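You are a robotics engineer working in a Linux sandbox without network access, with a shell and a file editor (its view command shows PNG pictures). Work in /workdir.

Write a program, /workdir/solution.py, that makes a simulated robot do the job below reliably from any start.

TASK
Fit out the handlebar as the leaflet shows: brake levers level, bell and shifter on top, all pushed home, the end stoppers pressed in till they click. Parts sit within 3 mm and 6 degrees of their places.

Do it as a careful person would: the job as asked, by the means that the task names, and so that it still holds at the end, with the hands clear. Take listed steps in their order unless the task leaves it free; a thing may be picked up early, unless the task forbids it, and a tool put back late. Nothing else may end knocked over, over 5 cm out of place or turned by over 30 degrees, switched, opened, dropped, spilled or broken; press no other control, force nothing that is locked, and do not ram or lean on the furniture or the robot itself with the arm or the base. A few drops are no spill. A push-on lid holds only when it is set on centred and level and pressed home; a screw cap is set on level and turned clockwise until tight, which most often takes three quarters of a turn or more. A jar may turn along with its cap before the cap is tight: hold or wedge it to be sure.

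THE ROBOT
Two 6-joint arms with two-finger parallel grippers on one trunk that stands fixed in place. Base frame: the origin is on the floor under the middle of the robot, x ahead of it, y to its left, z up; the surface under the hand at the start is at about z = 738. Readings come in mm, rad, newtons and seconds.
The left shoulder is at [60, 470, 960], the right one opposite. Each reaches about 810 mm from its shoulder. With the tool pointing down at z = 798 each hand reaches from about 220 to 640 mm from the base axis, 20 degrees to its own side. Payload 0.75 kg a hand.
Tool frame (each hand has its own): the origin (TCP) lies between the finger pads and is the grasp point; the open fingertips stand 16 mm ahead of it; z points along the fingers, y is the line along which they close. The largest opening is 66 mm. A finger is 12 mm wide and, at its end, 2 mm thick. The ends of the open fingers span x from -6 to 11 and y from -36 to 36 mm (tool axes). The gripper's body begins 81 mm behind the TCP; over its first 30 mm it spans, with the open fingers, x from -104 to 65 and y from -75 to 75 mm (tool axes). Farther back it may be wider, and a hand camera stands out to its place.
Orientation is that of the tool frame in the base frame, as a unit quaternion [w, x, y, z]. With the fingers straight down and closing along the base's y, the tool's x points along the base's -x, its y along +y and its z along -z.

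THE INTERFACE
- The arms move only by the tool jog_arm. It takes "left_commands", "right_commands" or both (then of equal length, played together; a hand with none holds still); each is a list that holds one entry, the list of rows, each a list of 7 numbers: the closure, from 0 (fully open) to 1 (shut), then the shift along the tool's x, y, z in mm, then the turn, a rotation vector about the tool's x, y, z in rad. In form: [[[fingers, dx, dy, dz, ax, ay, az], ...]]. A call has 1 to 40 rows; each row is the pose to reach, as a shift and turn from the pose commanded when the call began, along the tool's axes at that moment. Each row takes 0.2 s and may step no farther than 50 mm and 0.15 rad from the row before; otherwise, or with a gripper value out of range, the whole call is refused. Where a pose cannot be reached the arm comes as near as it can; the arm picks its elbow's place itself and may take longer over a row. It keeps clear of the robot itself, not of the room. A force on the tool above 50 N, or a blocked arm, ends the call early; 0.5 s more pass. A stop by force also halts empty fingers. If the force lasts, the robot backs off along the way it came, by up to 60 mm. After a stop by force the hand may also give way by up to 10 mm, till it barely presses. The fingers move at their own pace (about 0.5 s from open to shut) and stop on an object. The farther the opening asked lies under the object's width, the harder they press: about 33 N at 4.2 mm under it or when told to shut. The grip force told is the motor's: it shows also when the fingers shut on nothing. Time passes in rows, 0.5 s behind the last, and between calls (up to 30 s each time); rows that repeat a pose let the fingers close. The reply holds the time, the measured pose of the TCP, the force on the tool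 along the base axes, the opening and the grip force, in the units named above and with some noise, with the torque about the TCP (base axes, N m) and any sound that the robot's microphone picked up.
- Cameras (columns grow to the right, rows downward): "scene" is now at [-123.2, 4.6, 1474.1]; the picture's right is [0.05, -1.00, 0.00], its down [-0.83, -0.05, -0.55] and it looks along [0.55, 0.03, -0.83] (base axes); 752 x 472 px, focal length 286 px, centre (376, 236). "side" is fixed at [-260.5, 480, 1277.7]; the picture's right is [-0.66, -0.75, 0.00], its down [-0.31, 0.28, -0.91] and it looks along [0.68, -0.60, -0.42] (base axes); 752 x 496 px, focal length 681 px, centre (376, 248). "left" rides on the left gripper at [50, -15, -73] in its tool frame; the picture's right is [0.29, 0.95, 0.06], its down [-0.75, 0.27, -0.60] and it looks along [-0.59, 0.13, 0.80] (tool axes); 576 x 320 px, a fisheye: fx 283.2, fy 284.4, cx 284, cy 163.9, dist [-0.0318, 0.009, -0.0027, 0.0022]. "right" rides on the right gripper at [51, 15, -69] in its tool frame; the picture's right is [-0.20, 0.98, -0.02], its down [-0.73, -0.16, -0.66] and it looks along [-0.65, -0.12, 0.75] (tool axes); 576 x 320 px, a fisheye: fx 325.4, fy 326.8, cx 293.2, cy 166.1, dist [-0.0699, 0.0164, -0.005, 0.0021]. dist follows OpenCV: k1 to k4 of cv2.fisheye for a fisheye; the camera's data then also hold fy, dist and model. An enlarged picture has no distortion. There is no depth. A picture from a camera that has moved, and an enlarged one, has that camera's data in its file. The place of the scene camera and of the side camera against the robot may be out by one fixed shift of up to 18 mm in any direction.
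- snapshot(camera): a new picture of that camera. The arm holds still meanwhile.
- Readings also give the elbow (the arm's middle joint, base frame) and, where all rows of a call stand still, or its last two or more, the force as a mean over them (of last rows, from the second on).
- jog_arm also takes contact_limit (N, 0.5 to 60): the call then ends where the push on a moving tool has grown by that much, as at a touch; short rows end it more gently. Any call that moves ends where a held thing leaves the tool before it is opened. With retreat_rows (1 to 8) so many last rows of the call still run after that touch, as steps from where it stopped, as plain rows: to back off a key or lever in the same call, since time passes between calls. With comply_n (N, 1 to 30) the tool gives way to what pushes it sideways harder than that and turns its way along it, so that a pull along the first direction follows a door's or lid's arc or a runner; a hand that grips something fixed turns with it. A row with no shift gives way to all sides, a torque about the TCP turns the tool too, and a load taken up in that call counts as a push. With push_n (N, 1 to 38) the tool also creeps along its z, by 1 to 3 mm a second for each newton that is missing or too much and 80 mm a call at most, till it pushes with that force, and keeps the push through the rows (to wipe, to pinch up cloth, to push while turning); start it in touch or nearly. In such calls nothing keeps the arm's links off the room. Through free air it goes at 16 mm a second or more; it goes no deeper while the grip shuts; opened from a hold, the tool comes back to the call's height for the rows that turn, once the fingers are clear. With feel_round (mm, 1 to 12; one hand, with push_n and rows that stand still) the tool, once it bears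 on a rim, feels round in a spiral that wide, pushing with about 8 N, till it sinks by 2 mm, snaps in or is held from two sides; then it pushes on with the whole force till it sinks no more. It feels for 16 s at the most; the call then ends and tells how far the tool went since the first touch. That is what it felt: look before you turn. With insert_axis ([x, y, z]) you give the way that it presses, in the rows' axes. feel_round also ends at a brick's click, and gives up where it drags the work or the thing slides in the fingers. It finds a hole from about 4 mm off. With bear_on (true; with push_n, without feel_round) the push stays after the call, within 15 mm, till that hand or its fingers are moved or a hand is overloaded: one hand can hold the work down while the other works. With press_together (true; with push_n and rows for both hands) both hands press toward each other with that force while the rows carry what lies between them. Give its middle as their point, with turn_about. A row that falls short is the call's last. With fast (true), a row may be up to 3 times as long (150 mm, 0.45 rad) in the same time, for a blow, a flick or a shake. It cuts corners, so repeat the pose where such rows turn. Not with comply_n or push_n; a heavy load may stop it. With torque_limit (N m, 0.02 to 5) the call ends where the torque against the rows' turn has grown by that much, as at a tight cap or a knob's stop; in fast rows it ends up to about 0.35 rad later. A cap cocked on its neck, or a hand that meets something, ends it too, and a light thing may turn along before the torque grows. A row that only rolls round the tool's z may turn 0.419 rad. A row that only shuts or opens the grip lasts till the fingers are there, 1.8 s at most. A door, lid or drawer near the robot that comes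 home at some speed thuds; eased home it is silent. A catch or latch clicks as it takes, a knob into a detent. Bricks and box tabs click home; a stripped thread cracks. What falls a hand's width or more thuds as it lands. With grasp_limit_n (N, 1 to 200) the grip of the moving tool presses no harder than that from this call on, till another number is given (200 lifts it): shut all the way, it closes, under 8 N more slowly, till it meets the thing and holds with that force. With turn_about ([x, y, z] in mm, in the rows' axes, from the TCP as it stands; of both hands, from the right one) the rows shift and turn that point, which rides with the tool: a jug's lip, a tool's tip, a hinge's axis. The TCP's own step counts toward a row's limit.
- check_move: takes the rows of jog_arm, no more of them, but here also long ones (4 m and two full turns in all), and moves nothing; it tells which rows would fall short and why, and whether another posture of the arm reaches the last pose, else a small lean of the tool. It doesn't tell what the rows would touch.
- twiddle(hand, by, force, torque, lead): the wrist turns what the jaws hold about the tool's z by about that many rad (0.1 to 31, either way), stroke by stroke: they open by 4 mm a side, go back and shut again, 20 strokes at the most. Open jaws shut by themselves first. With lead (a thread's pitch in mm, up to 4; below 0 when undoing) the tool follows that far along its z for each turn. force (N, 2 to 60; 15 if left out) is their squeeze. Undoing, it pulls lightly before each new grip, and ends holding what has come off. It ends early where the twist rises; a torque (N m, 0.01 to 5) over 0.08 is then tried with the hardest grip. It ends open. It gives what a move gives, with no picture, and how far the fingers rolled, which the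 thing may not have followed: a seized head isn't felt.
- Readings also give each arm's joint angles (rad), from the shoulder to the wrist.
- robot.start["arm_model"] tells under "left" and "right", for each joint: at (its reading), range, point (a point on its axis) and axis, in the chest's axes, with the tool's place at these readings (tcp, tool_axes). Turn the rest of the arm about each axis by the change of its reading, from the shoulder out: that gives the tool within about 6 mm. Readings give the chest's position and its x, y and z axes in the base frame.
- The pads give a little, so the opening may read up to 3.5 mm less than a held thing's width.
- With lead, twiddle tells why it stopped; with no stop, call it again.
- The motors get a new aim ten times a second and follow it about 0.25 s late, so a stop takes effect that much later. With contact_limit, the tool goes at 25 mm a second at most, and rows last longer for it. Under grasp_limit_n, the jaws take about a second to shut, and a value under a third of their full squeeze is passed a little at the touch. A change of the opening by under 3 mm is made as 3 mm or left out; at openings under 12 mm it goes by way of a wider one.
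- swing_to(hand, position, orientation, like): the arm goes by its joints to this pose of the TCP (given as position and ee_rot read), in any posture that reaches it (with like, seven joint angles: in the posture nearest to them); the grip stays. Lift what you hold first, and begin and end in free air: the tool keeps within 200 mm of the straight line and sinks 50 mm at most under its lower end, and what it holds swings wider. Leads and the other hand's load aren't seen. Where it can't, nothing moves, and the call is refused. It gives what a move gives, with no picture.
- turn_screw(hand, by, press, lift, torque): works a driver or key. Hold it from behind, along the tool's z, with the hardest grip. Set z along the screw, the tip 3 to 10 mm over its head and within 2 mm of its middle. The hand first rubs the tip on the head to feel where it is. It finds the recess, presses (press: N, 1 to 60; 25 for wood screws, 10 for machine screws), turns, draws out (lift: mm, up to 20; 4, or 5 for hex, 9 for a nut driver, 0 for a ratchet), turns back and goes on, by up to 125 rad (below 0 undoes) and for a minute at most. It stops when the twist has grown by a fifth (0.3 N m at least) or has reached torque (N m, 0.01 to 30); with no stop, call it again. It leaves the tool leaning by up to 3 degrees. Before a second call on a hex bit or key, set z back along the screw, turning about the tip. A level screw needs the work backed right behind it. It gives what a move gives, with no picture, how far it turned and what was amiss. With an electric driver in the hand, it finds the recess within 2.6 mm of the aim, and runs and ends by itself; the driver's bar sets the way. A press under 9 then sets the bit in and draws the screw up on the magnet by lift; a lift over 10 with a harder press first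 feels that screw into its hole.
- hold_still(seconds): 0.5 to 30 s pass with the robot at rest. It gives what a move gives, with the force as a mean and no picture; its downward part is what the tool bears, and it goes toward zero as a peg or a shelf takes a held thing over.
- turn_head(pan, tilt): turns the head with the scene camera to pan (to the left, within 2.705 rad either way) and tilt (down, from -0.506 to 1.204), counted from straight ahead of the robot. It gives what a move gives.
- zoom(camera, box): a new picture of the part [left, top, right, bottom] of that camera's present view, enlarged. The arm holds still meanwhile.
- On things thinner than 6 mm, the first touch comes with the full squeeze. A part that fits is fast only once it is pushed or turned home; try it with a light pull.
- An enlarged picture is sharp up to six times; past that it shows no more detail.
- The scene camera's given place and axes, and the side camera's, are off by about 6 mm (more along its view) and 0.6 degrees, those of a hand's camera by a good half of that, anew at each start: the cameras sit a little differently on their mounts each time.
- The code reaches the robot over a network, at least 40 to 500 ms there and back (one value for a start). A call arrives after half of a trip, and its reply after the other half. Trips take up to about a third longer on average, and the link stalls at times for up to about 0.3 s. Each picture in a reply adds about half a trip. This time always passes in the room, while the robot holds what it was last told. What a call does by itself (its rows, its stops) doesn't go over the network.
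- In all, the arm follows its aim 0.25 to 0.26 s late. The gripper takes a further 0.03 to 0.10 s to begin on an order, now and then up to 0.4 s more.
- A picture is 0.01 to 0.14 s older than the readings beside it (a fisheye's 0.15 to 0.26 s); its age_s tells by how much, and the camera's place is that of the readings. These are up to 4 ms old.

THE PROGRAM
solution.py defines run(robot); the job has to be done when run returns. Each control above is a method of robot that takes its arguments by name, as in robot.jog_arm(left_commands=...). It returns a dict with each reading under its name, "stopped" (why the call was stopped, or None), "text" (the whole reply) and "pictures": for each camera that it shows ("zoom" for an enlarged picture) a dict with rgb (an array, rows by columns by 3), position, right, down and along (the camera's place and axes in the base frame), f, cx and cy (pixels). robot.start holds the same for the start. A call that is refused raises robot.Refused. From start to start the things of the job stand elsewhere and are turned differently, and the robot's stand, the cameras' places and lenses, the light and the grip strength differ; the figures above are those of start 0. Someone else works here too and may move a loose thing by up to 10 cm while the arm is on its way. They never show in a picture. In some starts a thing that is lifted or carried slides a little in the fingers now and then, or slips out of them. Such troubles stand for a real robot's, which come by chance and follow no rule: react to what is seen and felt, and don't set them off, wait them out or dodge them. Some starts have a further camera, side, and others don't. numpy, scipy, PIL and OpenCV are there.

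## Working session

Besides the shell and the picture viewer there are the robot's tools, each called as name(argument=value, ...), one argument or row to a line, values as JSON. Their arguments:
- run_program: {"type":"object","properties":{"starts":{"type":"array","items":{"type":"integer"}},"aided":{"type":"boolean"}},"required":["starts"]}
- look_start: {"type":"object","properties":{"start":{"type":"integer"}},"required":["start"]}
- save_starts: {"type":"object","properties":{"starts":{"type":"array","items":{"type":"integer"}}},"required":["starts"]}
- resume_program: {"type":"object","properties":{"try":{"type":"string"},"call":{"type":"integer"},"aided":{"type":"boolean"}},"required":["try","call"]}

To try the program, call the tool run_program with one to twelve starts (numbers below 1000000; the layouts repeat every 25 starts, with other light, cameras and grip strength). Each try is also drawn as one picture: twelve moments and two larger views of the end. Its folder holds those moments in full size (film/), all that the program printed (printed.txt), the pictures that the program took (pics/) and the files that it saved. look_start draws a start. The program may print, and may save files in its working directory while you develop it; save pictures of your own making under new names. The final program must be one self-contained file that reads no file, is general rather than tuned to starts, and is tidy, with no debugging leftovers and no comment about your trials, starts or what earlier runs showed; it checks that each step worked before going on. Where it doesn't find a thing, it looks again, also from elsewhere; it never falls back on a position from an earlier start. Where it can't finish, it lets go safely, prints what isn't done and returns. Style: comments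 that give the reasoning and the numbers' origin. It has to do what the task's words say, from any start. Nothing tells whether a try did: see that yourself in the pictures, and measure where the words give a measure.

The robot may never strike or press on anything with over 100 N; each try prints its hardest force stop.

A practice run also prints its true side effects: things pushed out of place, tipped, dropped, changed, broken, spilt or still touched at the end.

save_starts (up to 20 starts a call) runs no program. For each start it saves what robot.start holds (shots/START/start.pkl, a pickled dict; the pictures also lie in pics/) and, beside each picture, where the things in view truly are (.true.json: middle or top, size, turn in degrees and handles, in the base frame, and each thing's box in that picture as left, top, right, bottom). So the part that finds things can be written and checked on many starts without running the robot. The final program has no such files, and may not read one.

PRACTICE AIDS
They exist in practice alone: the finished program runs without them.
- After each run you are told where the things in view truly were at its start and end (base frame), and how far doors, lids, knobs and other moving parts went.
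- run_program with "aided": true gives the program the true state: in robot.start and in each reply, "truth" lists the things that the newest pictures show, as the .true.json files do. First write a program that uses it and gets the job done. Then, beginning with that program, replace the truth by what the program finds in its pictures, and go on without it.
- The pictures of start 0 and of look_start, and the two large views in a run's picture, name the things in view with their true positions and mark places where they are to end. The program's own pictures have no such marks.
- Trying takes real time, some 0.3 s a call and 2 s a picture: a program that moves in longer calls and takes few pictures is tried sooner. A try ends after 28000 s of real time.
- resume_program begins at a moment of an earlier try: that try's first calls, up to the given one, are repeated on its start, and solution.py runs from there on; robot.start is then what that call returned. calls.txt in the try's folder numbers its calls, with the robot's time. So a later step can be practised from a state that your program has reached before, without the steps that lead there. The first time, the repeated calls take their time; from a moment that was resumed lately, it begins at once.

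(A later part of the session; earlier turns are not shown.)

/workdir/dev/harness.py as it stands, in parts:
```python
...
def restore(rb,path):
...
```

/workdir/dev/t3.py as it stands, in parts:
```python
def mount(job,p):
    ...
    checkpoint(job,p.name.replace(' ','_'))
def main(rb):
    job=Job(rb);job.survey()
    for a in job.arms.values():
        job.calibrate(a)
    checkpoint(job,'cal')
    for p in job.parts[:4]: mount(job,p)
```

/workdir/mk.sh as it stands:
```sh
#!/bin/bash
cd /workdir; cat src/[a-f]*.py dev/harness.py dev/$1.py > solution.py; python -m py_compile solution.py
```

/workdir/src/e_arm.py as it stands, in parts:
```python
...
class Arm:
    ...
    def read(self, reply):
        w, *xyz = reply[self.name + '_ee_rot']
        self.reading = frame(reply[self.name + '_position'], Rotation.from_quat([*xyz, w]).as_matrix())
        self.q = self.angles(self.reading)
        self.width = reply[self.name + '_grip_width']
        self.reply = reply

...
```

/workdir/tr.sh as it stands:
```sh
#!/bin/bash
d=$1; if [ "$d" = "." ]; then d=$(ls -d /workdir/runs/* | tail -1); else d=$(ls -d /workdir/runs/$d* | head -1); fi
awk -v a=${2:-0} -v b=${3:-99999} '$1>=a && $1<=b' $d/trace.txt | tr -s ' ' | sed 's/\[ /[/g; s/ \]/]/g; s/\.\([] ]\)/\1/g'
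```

```bash
cd /workdir && ./tr.sh . 20 135 | sed 's/ sd \[.*//; s/ q \[.*//' | cut -c1-170
```

```text
20 fit kit 0.86 n202 [-0.5 0.1 -0.7] [-0.1 0 0.1] chi 0.7
20 fit ? 0.84 n90 [-0 -0 0.1] [0 -0 -0.1] chi 0.4
20 CHECKPOINT cal
21 r travel at [84.8 -204.4 151.5] err [-0.4 0.8 -1.9] [-0.3 0 0.2] P [1 0 0] w 49.9
22 fit stand 0.77 n282 [-0.3 -0 -0.5] [-0.2 0.1 0.1] chi 0.9
23 r move at [97.4 -198.3 118.8] err [-0.3 0.5 -0.5] [-0.1 -0 0.1] P [1 0 -0] w 49.9
24 r move at [97.9 -198.1 119] err [0.3 0.7 -0.3] [-0.1 -0.2 0] P [2 0 -2] w 49.9
25 r move at [95.7 -200 118.2] err [-1.9 -1.3 -1.1] [-0.2 0.4 0.1] P [-1 -1 1] w 49.9
26 r move at [97.3 -198.7 119.5] err [-0.3 0.1 0.2] [0 0 -0] P [1 0 1] w 49.9
28 l travel at [-57 158.2 61.5] err [0.7 1.4 -0.3] [-0.1 -0 0.1] P [1 0 -1] w 38.1
29 fit lever 0.69 n122 [1 -2.2 -2.3] [0.1 0.2 -0] chi 1.5
30 l move at [-45.4 160.1 39.8] err [-0 -0.6 -0.4] [0.1 -0.1 0.2] P [3 -1 -1] w 38.1
31 fit lever 0.72 n144 [0.2 -0.5 0.4] [-0.1 -0.1 0.2] chi 0.4
32 l move at [-41.2 162.7 32.7] err [-0.5 0.8 -1.2] [0.3 0.1 -0] P [2 -1 -2] w 38.1
33 l move at [-41.1 162.4 32] err [-0.3 0.5 -1.8] [-0.1 0.2 -0.1] P [0 -0 1] w 38.1
34 l move at [-41.2 161.9 33.5] err [-0.5 0.1 -0.3] [0.3 0.4 0.1] P [-0 -1 5] w 38.1
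35 l move at [-36.1 164.5 24.9] err [-2.9 -0.7 2.4] [0.2 0 0.1] P [7 -2 -5] w 38.1
36 l move at [-34.5 163.8 25] err [-1.2 -1.3 2.5] [0.1 -0.1 -0.2] P [5 -1 -5] w 38.1
37 l move at [-34.2 163.8 24.8] err [-1 -1.3 2.3] [0.1 -0.3 -0.4] P [4 0 -6] w 37.9
38 l move at [-34.3 163.8 24.7] err [-1.1 -1.3 2.2] [0 -0.1 -0.3] P [3 -0 -4] w 37.6
39 l move at [-34.3 163.8 24.7] err [-1.1 -1.3 2.2] [0 -0.1 -0.3] P [3 -0 -4] w 37.6
41 l move at [-36 164.5 67.1] err [-1.8 0.8 -2.6] [-0.1 0.4 0.6] P [1 -1 3] w 29.3
42 fit lever 0.72 n160 [0.4 0.2 0.5] [-0.1 0.2 0.1] chi 0.3
42 CHECKPOINT left_lever_picked
43 l travel at [96.7 277.2 122.3] err [-1.3 0.7 -1.4] [-0.5 0.1 0.1] P [6 -2 -2] w 29.3
44 fit stand 0.70 n91 [1.4 -1.4 0.3] [-0.1 0 -0.2] chi 0.7
44 fit lever 0.68 n156 [-0.1 0 0] [-0 0.1 0.1] chi 0.1
45 l move at [96.7 256.4 122.4] err [-1.4 -0.1 -1.3] [-0.2 0.4 0.4] P [2 -2 1] w 29.3
46 fit stand 0.69 n93 [-0 -0.2 -0] [-0 -0 0.1] chi 0.6
46 fit lever 0.69 n159 [-0.1 0 0] [-0 0 -0] chi 0.1
47 l move at [97 249.4 123.1] err [-1.2 -0 -0.6] [-0.2 0.4 0.3] P [3 -2 3] w 29.3
48 l move at [98.7 249.4 124] err [0.5 -0 0.4] [-0.2 -0 0] P [-1 1 0] w 29.3
48 PART left lever [0.5 250.4 0.3] axis [-0 -0.2] roll -0.0
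49 l move at [98 243.2 123.3] err [-0.2 -0.2 -0.4] [-0.2 -0.1 -0.1] P [-7 4 1] w 29.3
50 l move at [97.8 235.3 123.5] err [-0.4 0.9 -0.2] [-0.1 -0.2 0] P [-7 4 -0] w 29.3
51 fit stand 0.71 n99 [-0.4 0.8 -0.1] [0 0 0] chi 1.0
51 fit lever 0.67 n152 [0.1 -0 -0.1] [-0 -0.1 0] chi 0.1
51 PART left lever [0.2 235.5 -0.3] axis [-0.1 -0.1] roll -0.3
52 l move at [98.5 194.9 123] err [0.4 0.5 -0.7] [-0 0.2 -0.3] P [-6 2 5] w 29.3
53 fit stand 0.71 n171 [-0.3 -0.5 -0.4] [0 0.1 0.2] chi 1.5
53 fit lever 0.73 n119 [0.1 -0 -0.1] [-0 -0.1 0] chi 0.1
53 PART left lever [1.1 196.2 -0.3] axis [0.4 -0.1] roll 0.1
54 l move at [98.3 155.9 123] err [0.4 1.5 -0.8] [-0 0.2 0.1] P [-3 1 4] w 29.3
55 fit stand 0.74 n173 [0 -1.6 -0.1] [-0.1 0 0.1] chi 2.0
55 fit lever 0.68 n103 [0.1 -0 -0] [0.1 0.1 0.2] chi 0.2
55 PART left lever [0.5 158.2 -0.4] axis [-0.2 0.2] roll 0.2
56 l move at [98.1 115.6 123.4] err [0.3 1.1 -0.3] [0.3 0.3 0.1] P [0 -1 5] w 29.3
57 fit stand 0.77 n191 [-0.3 0.3 0] [0 0.1 0] chi 0.5
57 fit lever 0.67 n103 [0.1 -0.1 -0] [0.1 0 -0.1] chi 0.1
57 PART left lever [0.6 116.1 -0.4] axis [0 0.3] roll 0.3
58 l move at [98.2 98 122.9] err [0.5 0.9 -1] [0.3 0.2 -0.1] P [-3 1 3] w 29.3
59 fit stand 0.75 n189 [-0.5 0.2 -0.2] [0 0 -0.1] chi 1.1
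59 fit lever 0.66 n97 [0 -0 -0] [-0 -0.1 -0] chi 0.0
59 PART left lever [0.8 98.9 -0.8] axis [0.1 0.3] roll 0.1
59 CHECKPOINT left_lever_near
60 l bear [-0 -2 -0] at [98.5 97.3 123.6] err [0.8 -0.7 -0.3] [-0 -0 0.1] P [-1 -2 1] F [-3 10 2] w 29.3
61 l bear [-0 -4 -0] at [98.5 94.5 123.6] err [0.7 -2.8 -0.3] [-0.4 -0.2 -0.5] P [-5 -0 -0] F [-2 10 1] w 29.3
62 l bear [-0 -6 -0] at [98.8 94 122.9] err [1 -0.5 -1] [-0.4 0 -0.4] P [-7 -2 2] F [-8 19 4] w 29.3
63 r bear [0 4 0] at [98.3 -199.3 119.1] err [0.3 -0.1 -0] [-0.2 -0.1 -0.1] P [-2 4 2] F [-14 -14 -1] w 21.1
64 l bear [-0 -8 -0] at [99.1 93.9 122.9] err [1.4 -0.1 -1] [-0.3 0.1 -0.3] P [-6 -5 3] F [-10 21 5] w 29.3
65 r bear [0 6 0] at [98.3 -199.5 119] err [0.4 -0.2 -0.1] [-0.2 -0 -0.1] P [-1 6 -0] F [-16 -16 -0] w 21.1
66 TEXT jog_arm None ['heard: snap']
66 l bear [-0 -10 -0] at [99.5 92.7 123.1] err [1.7 -1.3 -0.8] [-0.5 0.1 -0.5] P [-7 -6 4] F [-16 26 7] w 29.3
67 fit stand 0.75 n169 [0.4 -0.2 -0.1] [0 0.1 0] chi 1.2
67 fit lever 0.69 n104 [-0.1 0.1 -0] [0.4 0.1 0.7] chi 0.4
67 PART left lever pressed [1.2 93.9 -0.6] axis [-0.1 -0.1] roll 0.1
68 l bear [-0 -2 -0] at [98.8 93.1 123.2] err [-0.2 0.2 -0] [0 0.1 0.1] P [-1 -2 2] F [-12 15 5] w 29.3
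69 r bear [0 2 0] at [98.7 -199.1 119] err [0.7 0.2 -0.1] [-0.2 -0 -0.1] P [0 3 -2] F [-7 -8 5] w 21.1
70 l bear [0 0 0] at [98.9 93.1 123.3] err [0.1 -0 0] [-0 -0.1 -0.2] P [-1 1 -1] F [1 -2 -2] w 29.3
71 r bear [0 0 0] at [98.7 -199.1 119.1] err [0.7 0.2 -0] [-0.2 -0 -0.1] P [2 1 -4] F [-2 -2 -1] w 21.1
73 l move at [62.8 93.6 152.3] err [0.8 -0.3 3.4] [-0 -0.5 -0.1] P [-3 2 -3] w 38.2
75 r move at [82.9 -205.4 160.7] err [-0.1 0.6 -0] [0.1 0.1 0.1] P [0 -0 -2] w 50.2
76 fit stand 0.71 n212 [-0.5 0.4 0.1] [-0 0 -0.1] chi 0.4
76 fit lever 0.71 n100 [0.2 -0.2 -0.1] [0.1 -0.1 0.3] chi 0.2
76 PART left lever end [1.3 93.9 -0.7] axis [-0.3 -0] roll 0.0
77 l travel at [-29.5 261.8 200.2] err [0.7 1.8 0.4] [0.4 -0.4 0.2] P [-1 -0 -3] w 38.2
78 r travel at [-29.4 -259.5 201] err [0.6 0.5 1] [-0.1 -0.1 -0.2] P [-0 -0 -2] w 50.2
78 CHECKPOINT left_lever
79 l travel at [90.2 206.9 154.8] err [0.1 1.7 -0.1] [0.3 -0 0] P [1 -2 -5] w 50.2
80 fit stand 0.67 n227 [0 1.2 0.3] [0 0 -0.1] chi 0.6
81 l move at [97.2 200.5 118.8] err [0.7 1.7 -0.3] [0.3 -0 0.1] P [1 -2 -4] w 50.2
82 l move at [96.2 198.7 117.8] err [-0.3 -0 -1.2] [0.2 -0.1 -0] P [-0 -1 -0] w 50.2
83 l move at [95.9 199.7 119.2] err [-0.6 0.9 0.2] [0.4 0.2 -0.2] P [-0 0 3] w 50.2
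84 l move at [96.5 198.4 118.9] err [0 -0.4 -0.1] [-0.1 0 -0.1] P [1 -0 -2] w 50.2
86 r travel at [-57.1 -152 60.3] err [0.9 0.2 0.5] [0.2 0.1 -0.2] P [1 1 -1] w 38.2
87 fit lever 0.70 n131 [0.4 1.7 -1.2] [-0.1 0 0.4] chi 0.8
88 r move at [-45.3 -158.4 40.9] err [0.3 0.8 0.2] [0.4 0.2 0.1] P [1 -0 -0] w 38.2
89 fit lever 0.70 n145 [0.6 0.3 -0.6] [0 -0.2 -0.2] chi 0.5
90 r move at [-39.8 -161.3 33.3] err [1.1 0.7 -0.5] [0.1 -0.1 0.1] P [1 0 0] w 38.2
91 r move at [-41.2 -162.4 32.3] err [-0.2 -0.5 -1.5] [0 0.1 0] P [-3 -1 1] w 38.2
92 r move at [-41.2 -162.2 34.1] err [-0.3 -0.2 0.3] [-0.3 0.1 -0.1] P [0 1 3] w 38.2
93 r move at [-35.9 -166.6 25] err [-2.6 0.4 1.8] [-0.4 0.2 -0] P [6 1 -3] w 39.0
94 r move at [-36.1 -166.6 24.9] err [-2.8 0.4 1.7] [-0.5 0.3 0.2] P [6 1 -2] w 38.6
95 r move at [-36 -166.5 24.9] err [-2.7 0.5 1.7] [-0.5 0.3 0.2] P [6 1 -2] w 38.7
96 r move at [-35.8 -166.4 24.9] err [-2.6 0.6 1.7] [-0.6 0.2 0.3] P [5 1 -4] w 38.7
97 r move at [-35.7 -166.4 25] err [-2.5 0.6 1.8] [-0.6 0.2 0.3] P [6 1 -3] w 38.9
99 r move at [-36.2 -166.2 67.1] err [-1.1 -1 -3.6] [-0.2 0.3 -0.4] P [-0 0 2] w 29.4
100 fit lever 0.76 n165 [0.2 -0.1 -0] [2.1 -6.3 0.5] chi 1.7
100 CHECKPOINT right_lever_picked
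101 r travel at [95 -276.8 122.7] err [-2.1 0.4 -1.6] [0.2 0.4 -0.2] P [4 0 -1] w 29.4
102 fit stand 0.73 n101 [0.9 -0.2 -0.5] [0 0.1 -0] chi 0.9
102 fit lever 0.72 n162 [0.2 0 -0.1] [0.1 -0.1 -0.1] chi 0.2
103 r move at [96.6 -257.7 123.9] err [-0.4 -0.5 -0.4] [0.1 0.1 -0.5] P [-1 0 1] w 29.4
104 fit stand 0.74 n106 [0.8 0.3 -0] [0 -0 -0] chi 0.9
104 fit lever 0.70 n161 [0.1 0.1 -0.1] [0 -0 -0] chi 0.2
105 r move at [96.2 -251.5 123.6] err [-0.6 -1.2 -0.8] [0.1 0 -0.2] P [-2 -0 1] w 29.4
106 r move at [97.1 -249.6 124.7] err [0.3 0.6 0.3] [0 -0 0.1] P [-1 0 -0] w 29.4
107 r move at [96.2 -250.1 123.8] err [-0.6 0.2 -0.6] [-0.2 0.2 0.3] P [-1 -1 0] w 29.4
108 r move at [97.4 -250.7 125.7] err [0.6 -0.5 1.3] [-0 -0.3 -0.3] P [0 -0 -0] w 29.4
109 r move at [96.4 -250 124.3] err [-0.4 0.3 -0.1] [0.1 -0.1 0] P [1 -0 -4] w 29.4
109 PART right lever [-0.4 -250.2 -0.1] axis [-0 0.1] roll -0.1
110 r move at [96.8 -244.8 123.9] err [0 -0.6 -0.5] [0.1 -0.1 0.4] P [-7 -1 3] w 29.4
111 r move at [96.8 -235.5 123.5] err [-0 -0.2 -0.9] [0.1 -0.3 0.4] P [-7 -2 1] w 29.4
112 fit stand 0.72 n101 [-0.4 0 -0.2] [0.1 -0 -0] chi 1.1
112 fit lever 0.62 n140 [-0.1 -0 0.1] [-0.1 0.1 0.1] chi 0.2
112 PART right lever [0.5 -235.6 -0.4] axis [-0.5 0] roll -0.2
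113 r move at [97.4 -194.7 123.7] err [0.5 0.5 -0.5] [-0.1 -0.1 0.3] P [-4 -1 0] w 29.4
114 fit stand 0.77 n163 [-0.1 0.7 0.1] [-0 -0 -0] chi 1.0
114 fit lever 0.52 n93 [0.1 0.1 0] [1.2 1.1 -0.3] chi 0.8
114 PART right lever [0.7 -195.5 -0.7] axis [-0 1.1] roll 1.0
115 r move at [97.1 -156 123.7] err [0.3 -0.7 -0.6] [-0.2 -0 0.2] P [-3 -1 0] w 29.4
116 fit stand 0.75 n189 [-0.2 0.4 -0.6] [-0.1 -0 0.1] chi 1.3
116 fit lever 0.52 n94 [0 0 -0] [0 -0.1 0.1] chi 0.1
116 PART right lever [0.3 -156.8 -0.2] axis [-0.2 -0.2] roll -0.1
117 r move at [97 -115.9 123.7] err [0.2 -0.5 -0.5] [-0.2 -0 0.1] P [-2 -0 0] w 29.4
118 fit stand 0.75 n202 [-0.1 0.2 -0.2] [-0 0 -0] chi 0.5
118 fit lever 0.52 n93 [-0 -0 -0] [-0.1 0.2 0] chi 0.1
118 PART right lever [0.4 -116 -0.5] axis [-0.2 -0.3] roll 0.2
119 r move at [97.3 -99 123.8] err [0.5 -1.1 -0.5] [-0.1 -0 0.2] P [-3 -1 2] w 29.4
120 fit stand 0.78 n200 [-0.1 0.1 0] [0.1 0 0.1] chi 0.8
120 fit lever 0.56 n101 [0.1 -0.1 -0.1] [-1.1 1.1 0] chi 0.8
120 PART right lever [0.4 -99.3 -0.6] axis [-0.1 -1.2] roll 1.1
120 CHECKPOINT right_lever_near
121 r bear [0 2 0] at [97.8 -95.6 123.5] err [1.1 3.6 -1] [-0.2 -0.5 0.3] P [-0 1 -7] F [4 8 7] w 29.4
122 r bear [0 4 0] at [97.8 -95.1 123.4] err [1 0.5 -1.1] [0.2 -0.2 0.1] P [-3 3 -0] F [-11 -22 2] w 29.4
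123 r bear [0 6 0] at [98 -94.7 123.6] err [1.2 0.4 -0.9] [0.2 -0.1 -0] P [-3 5 -0] F [-17 -29 3] w 29.4
124 l bear [-0 -4 -0] at [96.9 198.8 118.6] err [0.4 0.4 -0.1] [0 -0.2 0] P [-2 -3 4] F [-14 12 2] w 21.1
125 r bear [0 8 0] at [98.2 -94.6 123.5] err [1.4 0.1 -1] [0.2 0 0.2] P [-4 7 2] F [-15 -28 4] w 29.4
126 l bear [-0 -6 -0] at [97.1 198.8 118.5] err [0.6 0.5 -0.3] [0.2 -0.2 0] P [-2 -6 2] F [-11 12 6] w 21.1
127 TEXT jog_arm None ['heard: snap']
127 r bear [0 10 0] at [98.2 -93.7 123.5] err [1.5 0.9 -1] [0.4 0.2 0.2] P [-4 9 4] F [-17 -31 6] w 29.4
128 fit stand 0.76 n188 [0.4 0.2 -0.5] [-0.1 0 -0] chi 1.7
128 fit lever 0.50 n90 [-0.1 0 0.1] [0.6 -1.6 -0.5] chi 0.9
128 PART right lever pressed [0.9 -94.2 -0.5] axis [0.2 1] roll -1.4
129 r bear [0 2 0] at [97.8 -94.2 123.9] err [0.1 -0.1 -0] [0.1 0.1 -0.1] P [-2 2 1] F [-3 -3 6] w 29.3
130 l bear [-0 -2 -0] at [97.5 198.9 118.7] err [1 0.5 -0] [0.1 -0.2 0] P [-2 -2 3] F [-10 8 8] w 21.1
131 r bear [0 0 0] at [97.8 -94.2 124] err [-0 0 0.1] [-0 0 0] P [0 0 0] F [4 7 1] w 29.3
132 l bear [0 0 0] at [97.4 198.9 118.7] err [0.9 0.6 0] [-0 -0 -0] P [0 -1 -2] F [4 -2 3] w 21.1
134 r move at [63.3 -85.6 152.2] err [0.2 1.1 0.3] [0.1 -0.1 0.2] P [-2 -1 -1] w 38.2
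```

View /workdir/runs/013_start9/film.png

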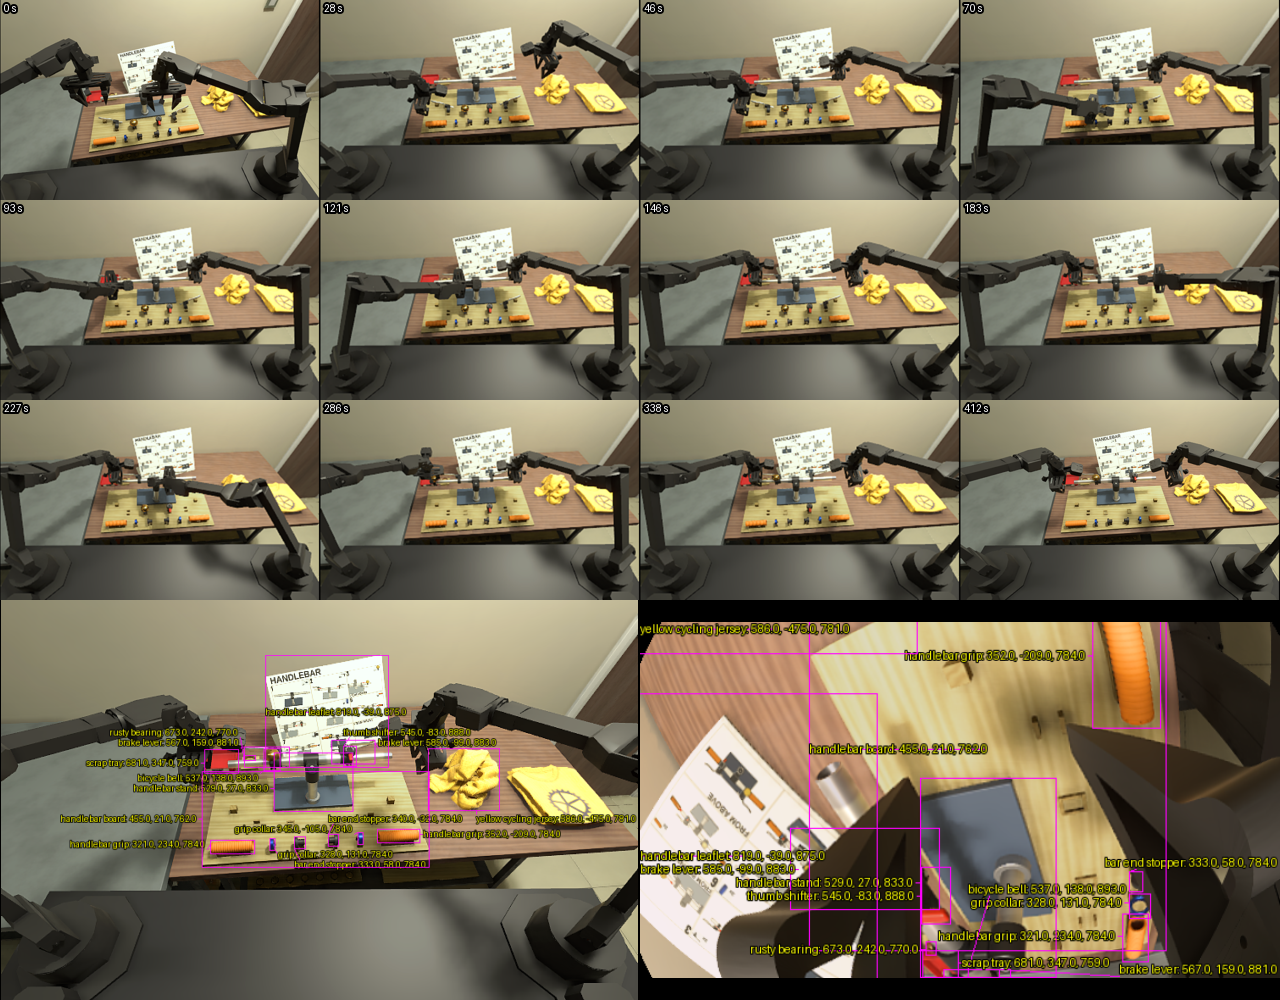

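```bash
cd /workdir && ./tr.sh . 135 240 | grep -v "fit stand" | sed 's/ sd \[.*//; s/ q \[.*//; s/ F \[[^]]*\]//' | cut -c1-130 | grep -v "w 50\.[0-9]$" | awk 'NR<=200' | grep -E "PART|bear|TEXT|CHECK|fit|14[5-9] |15[0-9] "
python - <<'E'
p='/workdir/dev/t3.py';s=open(p).read()
s=s[:s.index('def main')]+'''def main(rb):
    job=restore(rb,'/workdir/runs/013_start9/cp_right_shifter.pkl')
    for p in job.parts[4:]: mount(job,p)
'''
open('/workdir/dev/t4.py','w').write(s)
E
./mk.sh t4
```

```text
137 fit lever 0.61 n110 [-0.8 0.3 0.5] [0.1 -0 0.4] chi 0.7
137 PART right lever end [0.1 -94.1 0.1] axis [-0.1 1.3] roll -1.4
139 CHECKPOINT right_lever
145 fit bell 0.64 n85 [1.3 0.3 0.8] [0 0.4 0] chi 0.6
146 l move at [-53.1 71.3 61.9] err [-0.2 0.7 -1.2] [-0.1 0.2 0.1] P [1 -0 3] w 62.2
147 fit bell 0.61 n95 [0.2 -0 -0.2] [-0 -0.1 0.3] chi 0.2
148 l move at [-48.5 70.5 55.2] err [0.3 -0.2 -0.7] [-0 -0.1 0.1] P [1 -1 -1] w 62.2
149 l move at [-49.4 71.3 55.4] err [-0.6 0.6 -0.6] [0.1 0.3 0] P [1 -0 -1] w 62.2
150 l move at [-48.8 71.1 55.8] err [-0.1 0.4 -0.1] [-0.1 0 0.4] P [-0 -1 1] w 62.2
151 l move at [-42 71.1 43.9] err [-0.1 0.3 0.1] [-0.1 0.2 0.2] P [1 -0 4] w 62.2
153 l move at [-41.5 71.8 88.5] err [-0.4 1.4 -0.8] [0.1 -0.1 -0.1] P [-2 1 3] w 42.9
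154 fit bell 0.62 n112 [2.1 0.1 -0.2] [0.6 -1.4 -0.3] chi 1.1
154 CHECKPOINT left_bell_picked
155 l travel at [95.8 275.9 147.2] err [-0.8 -0.4 -0.8] [-0.1 0.1 0.1] P [0 1 -0] w 42.9
156 fit bell 0.60 n113 [0.1 -0.1 -0.2] [-0.2 0 -0.1] chi 0.3
157 l move at [95.8 257 147.6] err [-0.6 0.7 -0.5] [0.3 0.1 -0.4] P [-2 1 5] w 42.9
158 fit bell 0.58 n108 [-0 0.2 0] [0.2 0 0.3] chi 0.3
159 l move at [95.8 249.7 148.1] err [-0.6 0.6 -0.1] [0.2 0.1 0.1] P [-0 -1 -0] w 42.9
163 PART left bell [-0.3 248.7 0.7] axis [-0 -0.2] roll 0.1
166 fit bell 0.59 n98 [0.3 -0.2 -0.1] [-0.4 -0.4 -0.1] chi 0.5
166 PART left bell [1.2 235.5 -0.6] axis [0.6 -0.3] roll -0.5
168 fit bell 0.59 n101 [-0.1 -0.1 0.2] [0.2 -1.4 0.2] chi 0.8
168 PART left bell [0.1 195.4 -0.5] axis [0.2 0.3] roll -1.5
169 l move at [96.5 155 147.4] err [-0.4 0.6 -0.8] [0 0.1 -0.1] P [-3 1 4] w 42.7
170 fit bell 0.53 n89 [-1.2 -0 -0.1] [0.3 1 0.6] chi 1.4
170 PART left bell [-1.7 155.3 -0.9] axis [-0.4 0.3] roll 1.0
172 fit bell 0.61 n101 [0.9 0 -0] [-0.1 -0.4 -0.5] chi 0.9
172 PART left bell [0 115.7 -0.5] axis [0.7 -0.1] roll -0.3
172 CHECKPOINT left_bell_near
173 l bear [-0 -2 -0] at [96.7 113.2 147.4] err [-0.4 -2.4 -0.8] [-0.1 -0.2 -0.3] P [-1 -1 1] w 42.7
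174 l bear [-0 -4 -0] at [97.5 112.7 147.8] err [0.4 -0.5 -0.4] [0 -0 -0.5] P [-2 -3 3] w 42.7
175 l bear [-0 -6 -0] at [98 112.7 147.8] err [0.9 -0.1 -0.4] [0.1 -0.2 -0.3] P [-2 -6 1] w 42.7
176 r bear [0 4 0] at [98.7 -198.5 119.8] err [1.2 0 -0.2] [-0 -0.3 0.1] P [-3 3 4] w 21.1
177 l bear [-0 -8 -0] at [98.4 112 147.9] err [1.3 -0.7 -0.3] [0.1 -0.3 -0.8] P [-3 -7 3] w 42.6
178 r bear [0 6 0] at [98.8 -198.5 119.8] err [1.3 -0 -0.2] [-0.1 -0.2 -0.1] P [-2 6 1] w 21.1
179 TEXT jog_arm None ['heard: snap']
179 l bear [-0 -10 -0] at [99.3 111 148.1] err [2.2 -1.1 -0.1] [-0.1 -0.4 -0.7] P [-4 -8 4] w 42.6
180 fit bell 0.58 n94 [-0.6 0.4 -0.3] [1 3.7 -0.3] chi 2.1
180 PART left bell pressed [1.6 111.9 -0.3] axis [1.1 0.8] roll 3.2
181 l bear [-0 -2 -0] at [99.1 111.7 148.1] err [-0 0.2 -0.1] [0.1 0 0.2] P [-0 -3 -0] w 42.6
182 r bear [0 2 0] at [98.7 -198.5 119.8] err [1.2 -0 -0.2] [-0.1 -0.2 -0] P [-2 2 1] w 21.1
183 l bear [0 0 0] at [99 112.1 148.2] err [-0.1 0.3 0.1] [-0.3 0.1 0.5] P [-1 0 2] w 42.6
184 r bear [0 0 0] at [98.6 -198.5 119.8] err [1.1 0 -0.2] [-0.1 -0.3 0] P [-1 -0 -0] w 21.1
189 fit bell 0.63 n78 [-0.2 -0.9 0.2] [-1.1 -0.5 -0.2] chi 0.7
189 PART left bell end [1.2 111.5 -0.1] axis [0.5 -0.5] roll 2.9
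191 CHECKPOINT left_bell
201 fit shifter 0.76 n99 [2.6 -0.3 0.5] [0.1 -0.3 -0.3] chi 0.5
203 fit shifter 0.71 n114 [0.5 0.3 -0.1] [0 -0.3 0.3] chi 0.4
208 fit shifter 0.68 n125 [0.8 -0 0.2] [-0.2 -0.5 0.1] chi 0.4
208 CHECKPOINT right_shifter_picked
210 fit shifter 0.66 n132 [-0.4 0 0.2] [0.1 0 -0] chi 0.4
212 fit shifter 0.67 n135 [-0.2 -0 0] [0.1 0.1 -0.2] chi 0.2
213 PART right shifter [0.3 -249.3 -0.3] axis [0 -0.1] roll -0.0
216 fit shifter 0.66 n119 [0.1 -0 -0] [-0 -0 0] chi 0.1
216 PART right shifter [0.4 -235.4 -0.1] axis [-0 -0.1] roll -0.2
218 fit shifter 0.65 n115 [0.6 -0 -0] [-0.1 -1.2 0.2] chi 0.8
218 PART right shifter [0.6 -195.5 -0.1] axis [-0.2 -0.1] roll -1.1
220 fit shifter 0.64 n112 [0.1 0 -0] [0 -0.3 0] chi 0.2
220 PART right shifter [0.9 -155.9 -0.3] axis [0.1 -0] roll -0.3
222 fit shifter 0.60 n107 [0.4 0 0] [-0 -1 -0.1] chi 0.7
222 PART right shifter [1 -115.2 -0.4] axis [-0 -0.2] roll -1.4
222 CHECKPOINT right_shifter_near
223 r bear [0 2 0] at [98.1 -112.6 149.3] err [0.3 2.6 -0.1] [0.1 -0.5 0.5] P [-3 1 -0] w 31.7
224 TEXT jog_arm None ['heard: snap']
224 r bear [0 4 0] at [98.7 -111.2 149.2] err [0.9 1.4 -0.1] [-0 -0.4 0.5] P [-3 3 1] w 31.7
225 fit shifter 0.55 n97 [0.1 -0 -0] [0 -0.2 0.2] chi 0.2
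225 PART right shifter pressed [1.3 -111.8 -0.1] axis [-0.8 0] roll -0.5
226 r bear [0 0 0] at [98.8 -111.7 149.2] err [0 0 0] [-0 0 -0] P [0 0 -0] w 31.7
227 l bear [0 0 0] at [97.2 198.8 118.5] err [-0 0 -0.1] [0.1 0.1 -0] P [1 -1 -2] w 21.1
232 fit shifter 0.69 n86 [0.7 -0.3 -0.6] [-0.3 -0.1 -0.9] chi 0.7
232 PART right shifter end [1.9 -112.1 -0.7] axis [0.1 -0.2] roll -0.7
234 CHECKPOINT right_shifter
```

resume_program(
  try="013_start9",
  call=234,
  aided=true,
)

```text
start 9: the program crashed; ended at 581 s after 102 calls; force stops 0; side effects: bar stand is still touched; grip collar right is still touched; picture: runs/014_start9/film.png
truly, at the start (base frame, mm): grip collar middle [327.0, 131.0, 784.0], turned 4.0 degrees; handlebar grip middle [320.0, 234.0, 784.0], turned -176.0 degrees; grip collar middle [343.0, -105.0, 784.0], turned 4.0 degrees; handlebar grip middle [350.0, -209.0, 784.0], turned -176.0 degrees; brake lever middle [431.0, 219.0, 788.0], turned 8.0 degrees; bicycle bell middle [400.0, 86.0, 790.0], turned 4.0 degrees; bar end stopper middle [332.0, 57.0, 784.0], turned 4.0 degrees; brake lever middle [458.0, -178.0, 788.0], turned 0.0 degrees; thumb shifter middle [402.0, -52.0, 785.0], turned 4.0 degrees; bar end stopper middle [338.0, -32.0, 784.0], turned 4.0 degrees; handlebar board middle [453.0, 21.0, 762.0], turned -86.0 degrees; handlebar stand middle [527.0, 26.0, 833.0], turned -86.0 degrees
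truly, at the end (base frame, mm): grip collar middle [545.0, 151.0, 881.0], turned 3.0 degrees; handlebar grip middle [322.0, 234.0, 784.0], turned -176.0 degrees; grip collar middle [572.0, -210.0, 882.0], turned 5.0 degrees; handlebar grip middle [353.0, -209.0, 784.0], turned -176.0 degrees; brake lever middle [572.0, 158.0, 881.0], turned 4.0 degrees; bicycle bell middle [543.0, 137.0, 893.0], turned 4.0 degrees; bar end stopper middle [335.0, 57.0, 784.0], turned 4.0 degrees; brake lever middle [591.0, -99.0, 883.0], turned 4.0 degrees; thumb shifter middle [551.0, -83.0, 888.0], turned 4.0 degrees; bar end stopper middle [341.0, -32.0, 784.0], turned 4.0 degrees; rusty bearing middle [673.0, 242.0, 770.0], turned 94.0 degrees; handlebar stand middle [534.0, 26.0, 833.0], turned -86.0 degrees; scrap tray middle [681.0, 347.0, 759.0], turned -86.0 degrees; handlebar board middle [456.0, 21.0, 762.0], turned -86.0 degrees; yellow cycling jersey middle [586.0, -475.0, 781.0], its own corners (two of the hem, then the upper outer ends) [[615.0, -533.0, 748.0], [565.0, -486.0, 748.0], [590.0, -369.0, 748.0], [624.0, -448.0, 747.0]], the middle of its top edge [607.0, -458.0, 823.0], 17% lying open; handlebar leaflet middle [819.0, -39.0, 875.0], turned -69.0 degrees
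Traceback (most recent call last):
  File "solution.py", line 927, in run
    try: main(rb)
         ~~~~^^^^
  File "solution.py", line 960, in main
    for p in job.parts[4:]: mount(job,p)
                            ~~~~~^^^^^^^
  File "solution.py", line 937, in mount
    if p.along()>mouth-5: raise Trouble('not on')
                          ^^^^^^^^^^^^^^^^^^^^^^^
<run_path>.Trouble: not on
```

```bash
cd /workdir && cat > t.sh <<'E'
#!/bin/bash
/workdir/tr.sh $1 $2 $3 | sed 's/ sd \[.*//; s/ q \[.*//; s/ F \[[^]]*\]//' | cut -c1-140
E
chmod +x t.sh; ./t.sh . 240 340 | grep -v "w 50\.[0-9]$" | grep -v "w 21.1$"; python ov.py . 240 340 0.45 5
```

```text
240 r move at [98.3 -197.5 119.8] err [0.6 1.2 0.5] [0.1 -0.2 0.4] P [-0 -0 0] w 49.8
241 r move at [98.1 -199.1 120.4] err [0.4 -0.3 1.1] [0 -0.3 0.1] P [-1 -1 0] w 49.8
243 l travel at [-114.5 144.9 61.3] err [0.9 -0.1 2.2] [-0.3 -0.2 -0.1] P [-0 -3 -6] w 46.2
244 fit collar 0.78 n91 [1 -1.6 -0.3] [0.2 -0 -0.1] chi 0.3
245 l move at [-117.4 132.8 38.8] err [0.4 1 -0.3] [-0 -0 0.1] P [-0 -3 -1] w 46.2
246 fit collar 0.78 n109 [0.2 0.1 0.1] [0.4 -0 0.2] chi 0.3
247 l move at [-119 127.7 33.3] err [-0.2 -0.3 0.7] [0.1 0.1 -0.3] P [1 -4 -0] w 46.2
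248 l move at [-117.5 127.8 32.4] err [1.3 -0.2 -0.1] [0.1 -0.3 0] P [-0 -1 0] w 46.2
249 l move at [-117.9 127.9 32.5] err [0.9 -0.1 -0] [0 -0.2 -0.1] P [-0 1 2] w 46.2
250 l move at [-119.9 128.8 31.9] err [-1.1 0.8 -0.7] [0.2 0.1 -0.1] P [-0 0 2] w 46.2
251 l move at [-122 121.2 20.1] err [-1.1 0.1 -0.4] [0 -0.1 -0.1] P [0 -1 1] w 46.2
253 l move at [-122.3 120.3 64.6] err [-1 0 -1] [0 0.2 -0.5] P [1 0 1] w 29.1
254 fit collar 0.71 n118 [-0.3 -0.5 0.4] [-0.6 0 0.8] chi 0.4
254 CHECKPOINT left_collar_picked
255 l travel at [95 276.3 117] err [-0.3 1.1 -2.4] [0.1 0.1 -0.1] P [-1 1 2] w 29.1
256 fit stand 0.57 n69 [-0 -2.6 0.2] [-0 0 -0.3] chi 0.7
256 fit collar 0.69 n122 [0 -0.2 -0] [0 0 -0.1] chi 0.2
257 l move at [94.5 255 118.5] err [-0.8 -0.3 -0.9] [0.2 0.4 -0.1] P [1 -1 -1] w 29.1
258 fit stand 0.60 n79 [-0 1.3 0.4] [-0.2 -0 -0] chi 1.8
258 fit collar 0.71 n127 [-0 -0 -0.1] [0.6 0 -0.4] chi 0.4
259 l move at [94.9 247.8 119.6] err [-0.4 -0.5 0.1] [0.2 0 -0.2] P [1 -2 -1] w 29.1
259 PART left collar [-0.4 245.9 0.1] axis [0.2 0.2] roll -10.0
260 l move at [94.9 241.6 119.5] err [-0.4 -0.7 -0] [0.1 -0.3 0] P [-1 0 6] w 29.1
261 l move at [94.7 233.5 119.5] err [-0.5 0.2 0] [-0 -0 0.1] P [-1 0 2] w 29.1
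262 fit stand 0.66 n117 [0.7 0.4 1.1] [-0.3 -0.1 0.2] chi 2.4
262 fit collar 0.74 n103 [0 -0.6 -0.1] [0.3 0 0.3] chi 0.6
262 PART left collar [0.1 229.6 -0.4] axis [-0.2 0.5] roll -9.9
263 l move at [94.9 194 119.2] err [-0.3 0.2 -0.4] [-0 -0.1 -0.1] P [0 -0 0] w 29.1
264 fit stand 0.71 n173 [-0.3 0.3 0.8] [-0.1 -0.1 -0.2] chi 1.9
264 fit collar 0.70 n64 [-0 0.1 0] [-0.5 -0 0.3] chi 0.3
264 PART left collar [-0.3 191.5 -1] axis [-0.3 -0.5] roll -10.0
265 l move at [94.8 154.9 118.5] err [-0.4 1.2 -1.2] [-0.1 0.4 -0] P [0 -1 -4] w 29.1
266 fit stand 0.79 n173 [0.2 -0.6 -0.2] [0.1 -0.1 0.1] chi 1.4
266 fit collar 0.62 n57 [-0.1 0.2 0.5] [-1.8 0 -0.7] chi 1.1
266 PART left collar [-0.4 153.5 -0.7] axis [1.1 -2] roll -9.6
267 l move at [95 132.4 118.3] err [-0.3 2 -1] [-0.2 0 -0.2] P [-1 -0 -1] w 29.1
268 fit stand 0.80 n166 [-0.3 0.2 -0.2] [0.1 0 -0] chi 0.9
268 fit collar 0.67 n58 [0 0.2 -0.1] [0.6 -0 1] chi 0.6
268 PART left collar [-0.2 130.4 -0.9] axis [-0.9 0] roll -10.0
268 CHECKPOINT left_collar_near
269 l bear [-0 -2 -0] at [95.1 130.5 118.9] err [-0.2 -2 -0.3] [-0.1 -0.2 -0.1] P [-1 -1 1] w 29.1
270 l bear [-0 -4 -0] at [95.4 128.7 118.9] err [0 -1.8 -0.4] [-0.1 0 0.2] P [-1 -3 -1] w 29.1
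271 l bear [-0 -6 -0] at [96.1 127.9 118.9] err [0.8 -0.8 -0.4] [0 -0.1 0.3] P [-1 -5 1] w 29.1
273 l bear [-0 -8 -0] at [96.3 127.5 118.7] err [0.9 -0.4 -0.5] [-0 0.2 0.6] P [-0 -8 -1] w 29.1
275 l bear [-0 -10 -0] at [96.5 127.5 118.6] err [1.1 0 -0.6] [0 0.2 0.8] P [-1 -10 0] w 29.1
277 l bear [-0 -13 -0] at [97.3 127.4 118.5] err [2 -0.1 -0.8] [0 0.1 1] P [-2 -13 1] w 29.3
279 l bear [-0 -16 -0] at [97.6 127.3 118.5] err [2.3 -0.1 -0.8] [0.1 0.2 1.3] P [-2 -15 2] w 29.3
281 l bear [-0 -19 -0] at [97.7 127 118.5] err [2.4 -0.2 -0.7] [-0 0.3 1.4] P [-1 -19 0] w 29.3
283 l bear [-0 -22 -0] at [98.4 127 118.4] err [3 -0 -0.9] [-0 0.2 1.6] P [-2 -21 2] w 29.4
285 l bear [-0 -25 -0] at [98.6 126.8 118.5] err [3.3 -0.2 -0.8] [-0.1 0.1 1.8] P [-3 -24 2] w 29.4
287 l bear [-0 -28 -0] at [101 126 118.3] err [5.7 -0.8 -1] [-0.3 -0.1 2.3] P [-4 -26 3] w 29.6
289 fit stand 0.20 n37 [-0.4 -0.1 0.6] [-0 0.1 -0.2] chi 1.6
289 fit stand 0.80 n153 [5.5 -1 -0.5] [0.1 -0.1 0.2] chi 1.2
289 fit collar 0.68 n58 [-0.1 -0 0] [-1.1 0 -0.5] chi 0.6
289 PART left collar pressed [0.7 124.8 -0.8] axis [-1.4 -1.4] roll -10.1
290 l bear [-0 -20 -0] at [97.5 126.9 118.3] err [1.3 0 -0.2] [-0.2 -0 0.6] P [-1 -20 0] w 29.6
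292 l bear [-0 -12 -0] at [97.6 126.9 118.3] err [0.1 0 0.1] [0.1 -0 0.2] P [-1 -12 2] w 29.4
294 l bear [-0 -4 -0] at [97.3 127.1 118.4] err [-0.3 0.2 0] [0 0.2 0.1] P [0 -5 -1] w 29.4
296 l bear [0 0 0] at [96.8 127 118.5] err [-0.5 -0.1 0.2] [-0.2 0.2 0] P [0 -0 -2] w 29.3
299 l move at [94.9 149.6 159.3] err [-1.2 0.9 1.4] [0 0 -0.4] P [1 0 0] w 46.2
302 fit stand 0.77 n156 [0.1 0.7 -0.3] [0.2 0.1 -0.2] chi 1.1
302 fit collar 0.66 n37 [-1.1 -0.3 -0.4] [0.4 0 -2.1] chi 1.0
302 PART left collar end [0.4 124.6 -1.3] axis [-0.3 -0.9] roll -9.8
303 l travel at [-31.2 259 200.7] err [-1.1 -0.9 0.6] [-0.2 0 -0.4] P [1 0 0] w 46.2
304 CHECKPOINT left_collar
306 fit stand 0.68 n202 [0.5 0.7 -0.7] [0.1 -0 0.1] chi 0.7
313 r travel at [-119.5 -144.1 60.9] err [2.2 1.1 1.4] [0.3 -0.1 -0.2] P [1 3 -7] w 46.2
314 fit collar 0.81 n90 [2.1 1.1 -0.2] [0.5 0 0.1] chi 0.4
315 r move at [-119.8 -133.2 39.1] err [-0.3 -0.5 -0.2] [-0 -0.2 0.4] P [1 3 -1] w 46.2
316 fit collar 0.80 n106 [0.5 -0.1 0.5] [0.4 -0 0.2] chi 0.4
317 r move at [-118.9 -127.6 33.6] err [0 1.2 0.8] [-0.2 -0.1 0.1] P [1 2 2] w 46.2
318 r move at [-117.7 -128.8 33.6] err [1.2 0 0.8] [-0.2 -0.2 0] P [1 0 -0] w 46.2
319 r move at [-118.5 -128.1 33.4] err [0.4 0.7 0.6] [0.2 -0.1 0] P [-1 -0 -3] w 46.2
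320 r move at [-118.8 -128.7 33] err [0.1 0.1 0.2] [-0.1 0 0.1] P [0 0 -4] w 46.2
321 r move at [-119.2 -121.9 20.4] err [-0.3 -0.3 -0.3] [-0.1 0.2 0] P [2 4 -1] w 46.2
323 r move at [-120.3 -121.3 64.3] err [-1.4 -0.3 -1.3] [-0.2 0.3 0] P [-1 -2 5] w 29.4
324 fit collar 0.74 n116 [0.1 0.6 -0] [0.2 -0 0.5] chi 0.3
324 CHECKPOINT right_collar_picked
325 r travel at [95.4 -275.8 118.9] err [-1.9 -0.4 -1.1] [-0 0 0.1] P [-1 -1 1] w 29.4
326 fit stand 0.68 n109 [6 -1.1 -0.3] [-0.2 -0 0.1] chi 1.9
326 fit collar 0.70 n120 [-0.1 0 0.1] [-0.5 0 -0.8] chi 0.5
327 r move at [97.2 -255.6 119.3] err [-0.2 -0.2 -0.7] [0.2 0.3 -0.2] P [0 1 -2] w 29.4
328 fit stand 0.74 n105 [-0 0 0.3] [0.1 0.1 0] chi 0.9
328 fit collar 0.71 n122 [-0 -0 -0] [-0.2 0 -0.2] chi 0.1
329 r move at [97.3 -248.6 118.8] err [-0.1 -0.3 -1.1] [0 0.3 -0.3] P [1 1 -1] w 29.4
330 r move at [97.3 -248.7 118.7] err [-0.1 -0.4 -1.2] [0 0.2 -0.1] P [-0 0 2] w 29.4
331 r move at [98.1 -248.6 121.2] err [0.6 -0.3 1.3] [-0.1 -0.5 0.3] P [0 1 1] w 29.4
332 r move at [96.8 -248.3 119.6] err [-0.6 0.1 -0.4] [0.1 0.3 -0.1] P [-0 0 0] w 29.4
333 r move at [97.5 -248.7 119.1] err [0.1 -0.3 -0.9] [-0 -0.1 -0] P [0 0 0] w 29.4
333 PART right collar [0.1 -246.7 -0.9] axis [0 -0] roll -20.1
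334 r move at [97.5 -243.9 120.4] err [0 -1.5 0.5] [-0.1 -0.2 -0] P [-0 1 0] w 29.4
335 r move at [98.2 -243.6 119.5] err [0.8 -10.3 -0.4] [-0.7 -0.1 -0.1] P [2 6 0] w 29.4
336 fit stand 0.73 n118 [-0.1 -0.5 -0] [0 0 0.1] chi 1.0
336 fit collar 0.73 n124 [-0 0.1 -0] [-0.2 -0 0.1] chi 0.2
336 PART right collar [0.5 -241.1 -0.3] axis [0.1 -1] roll -20.1
```

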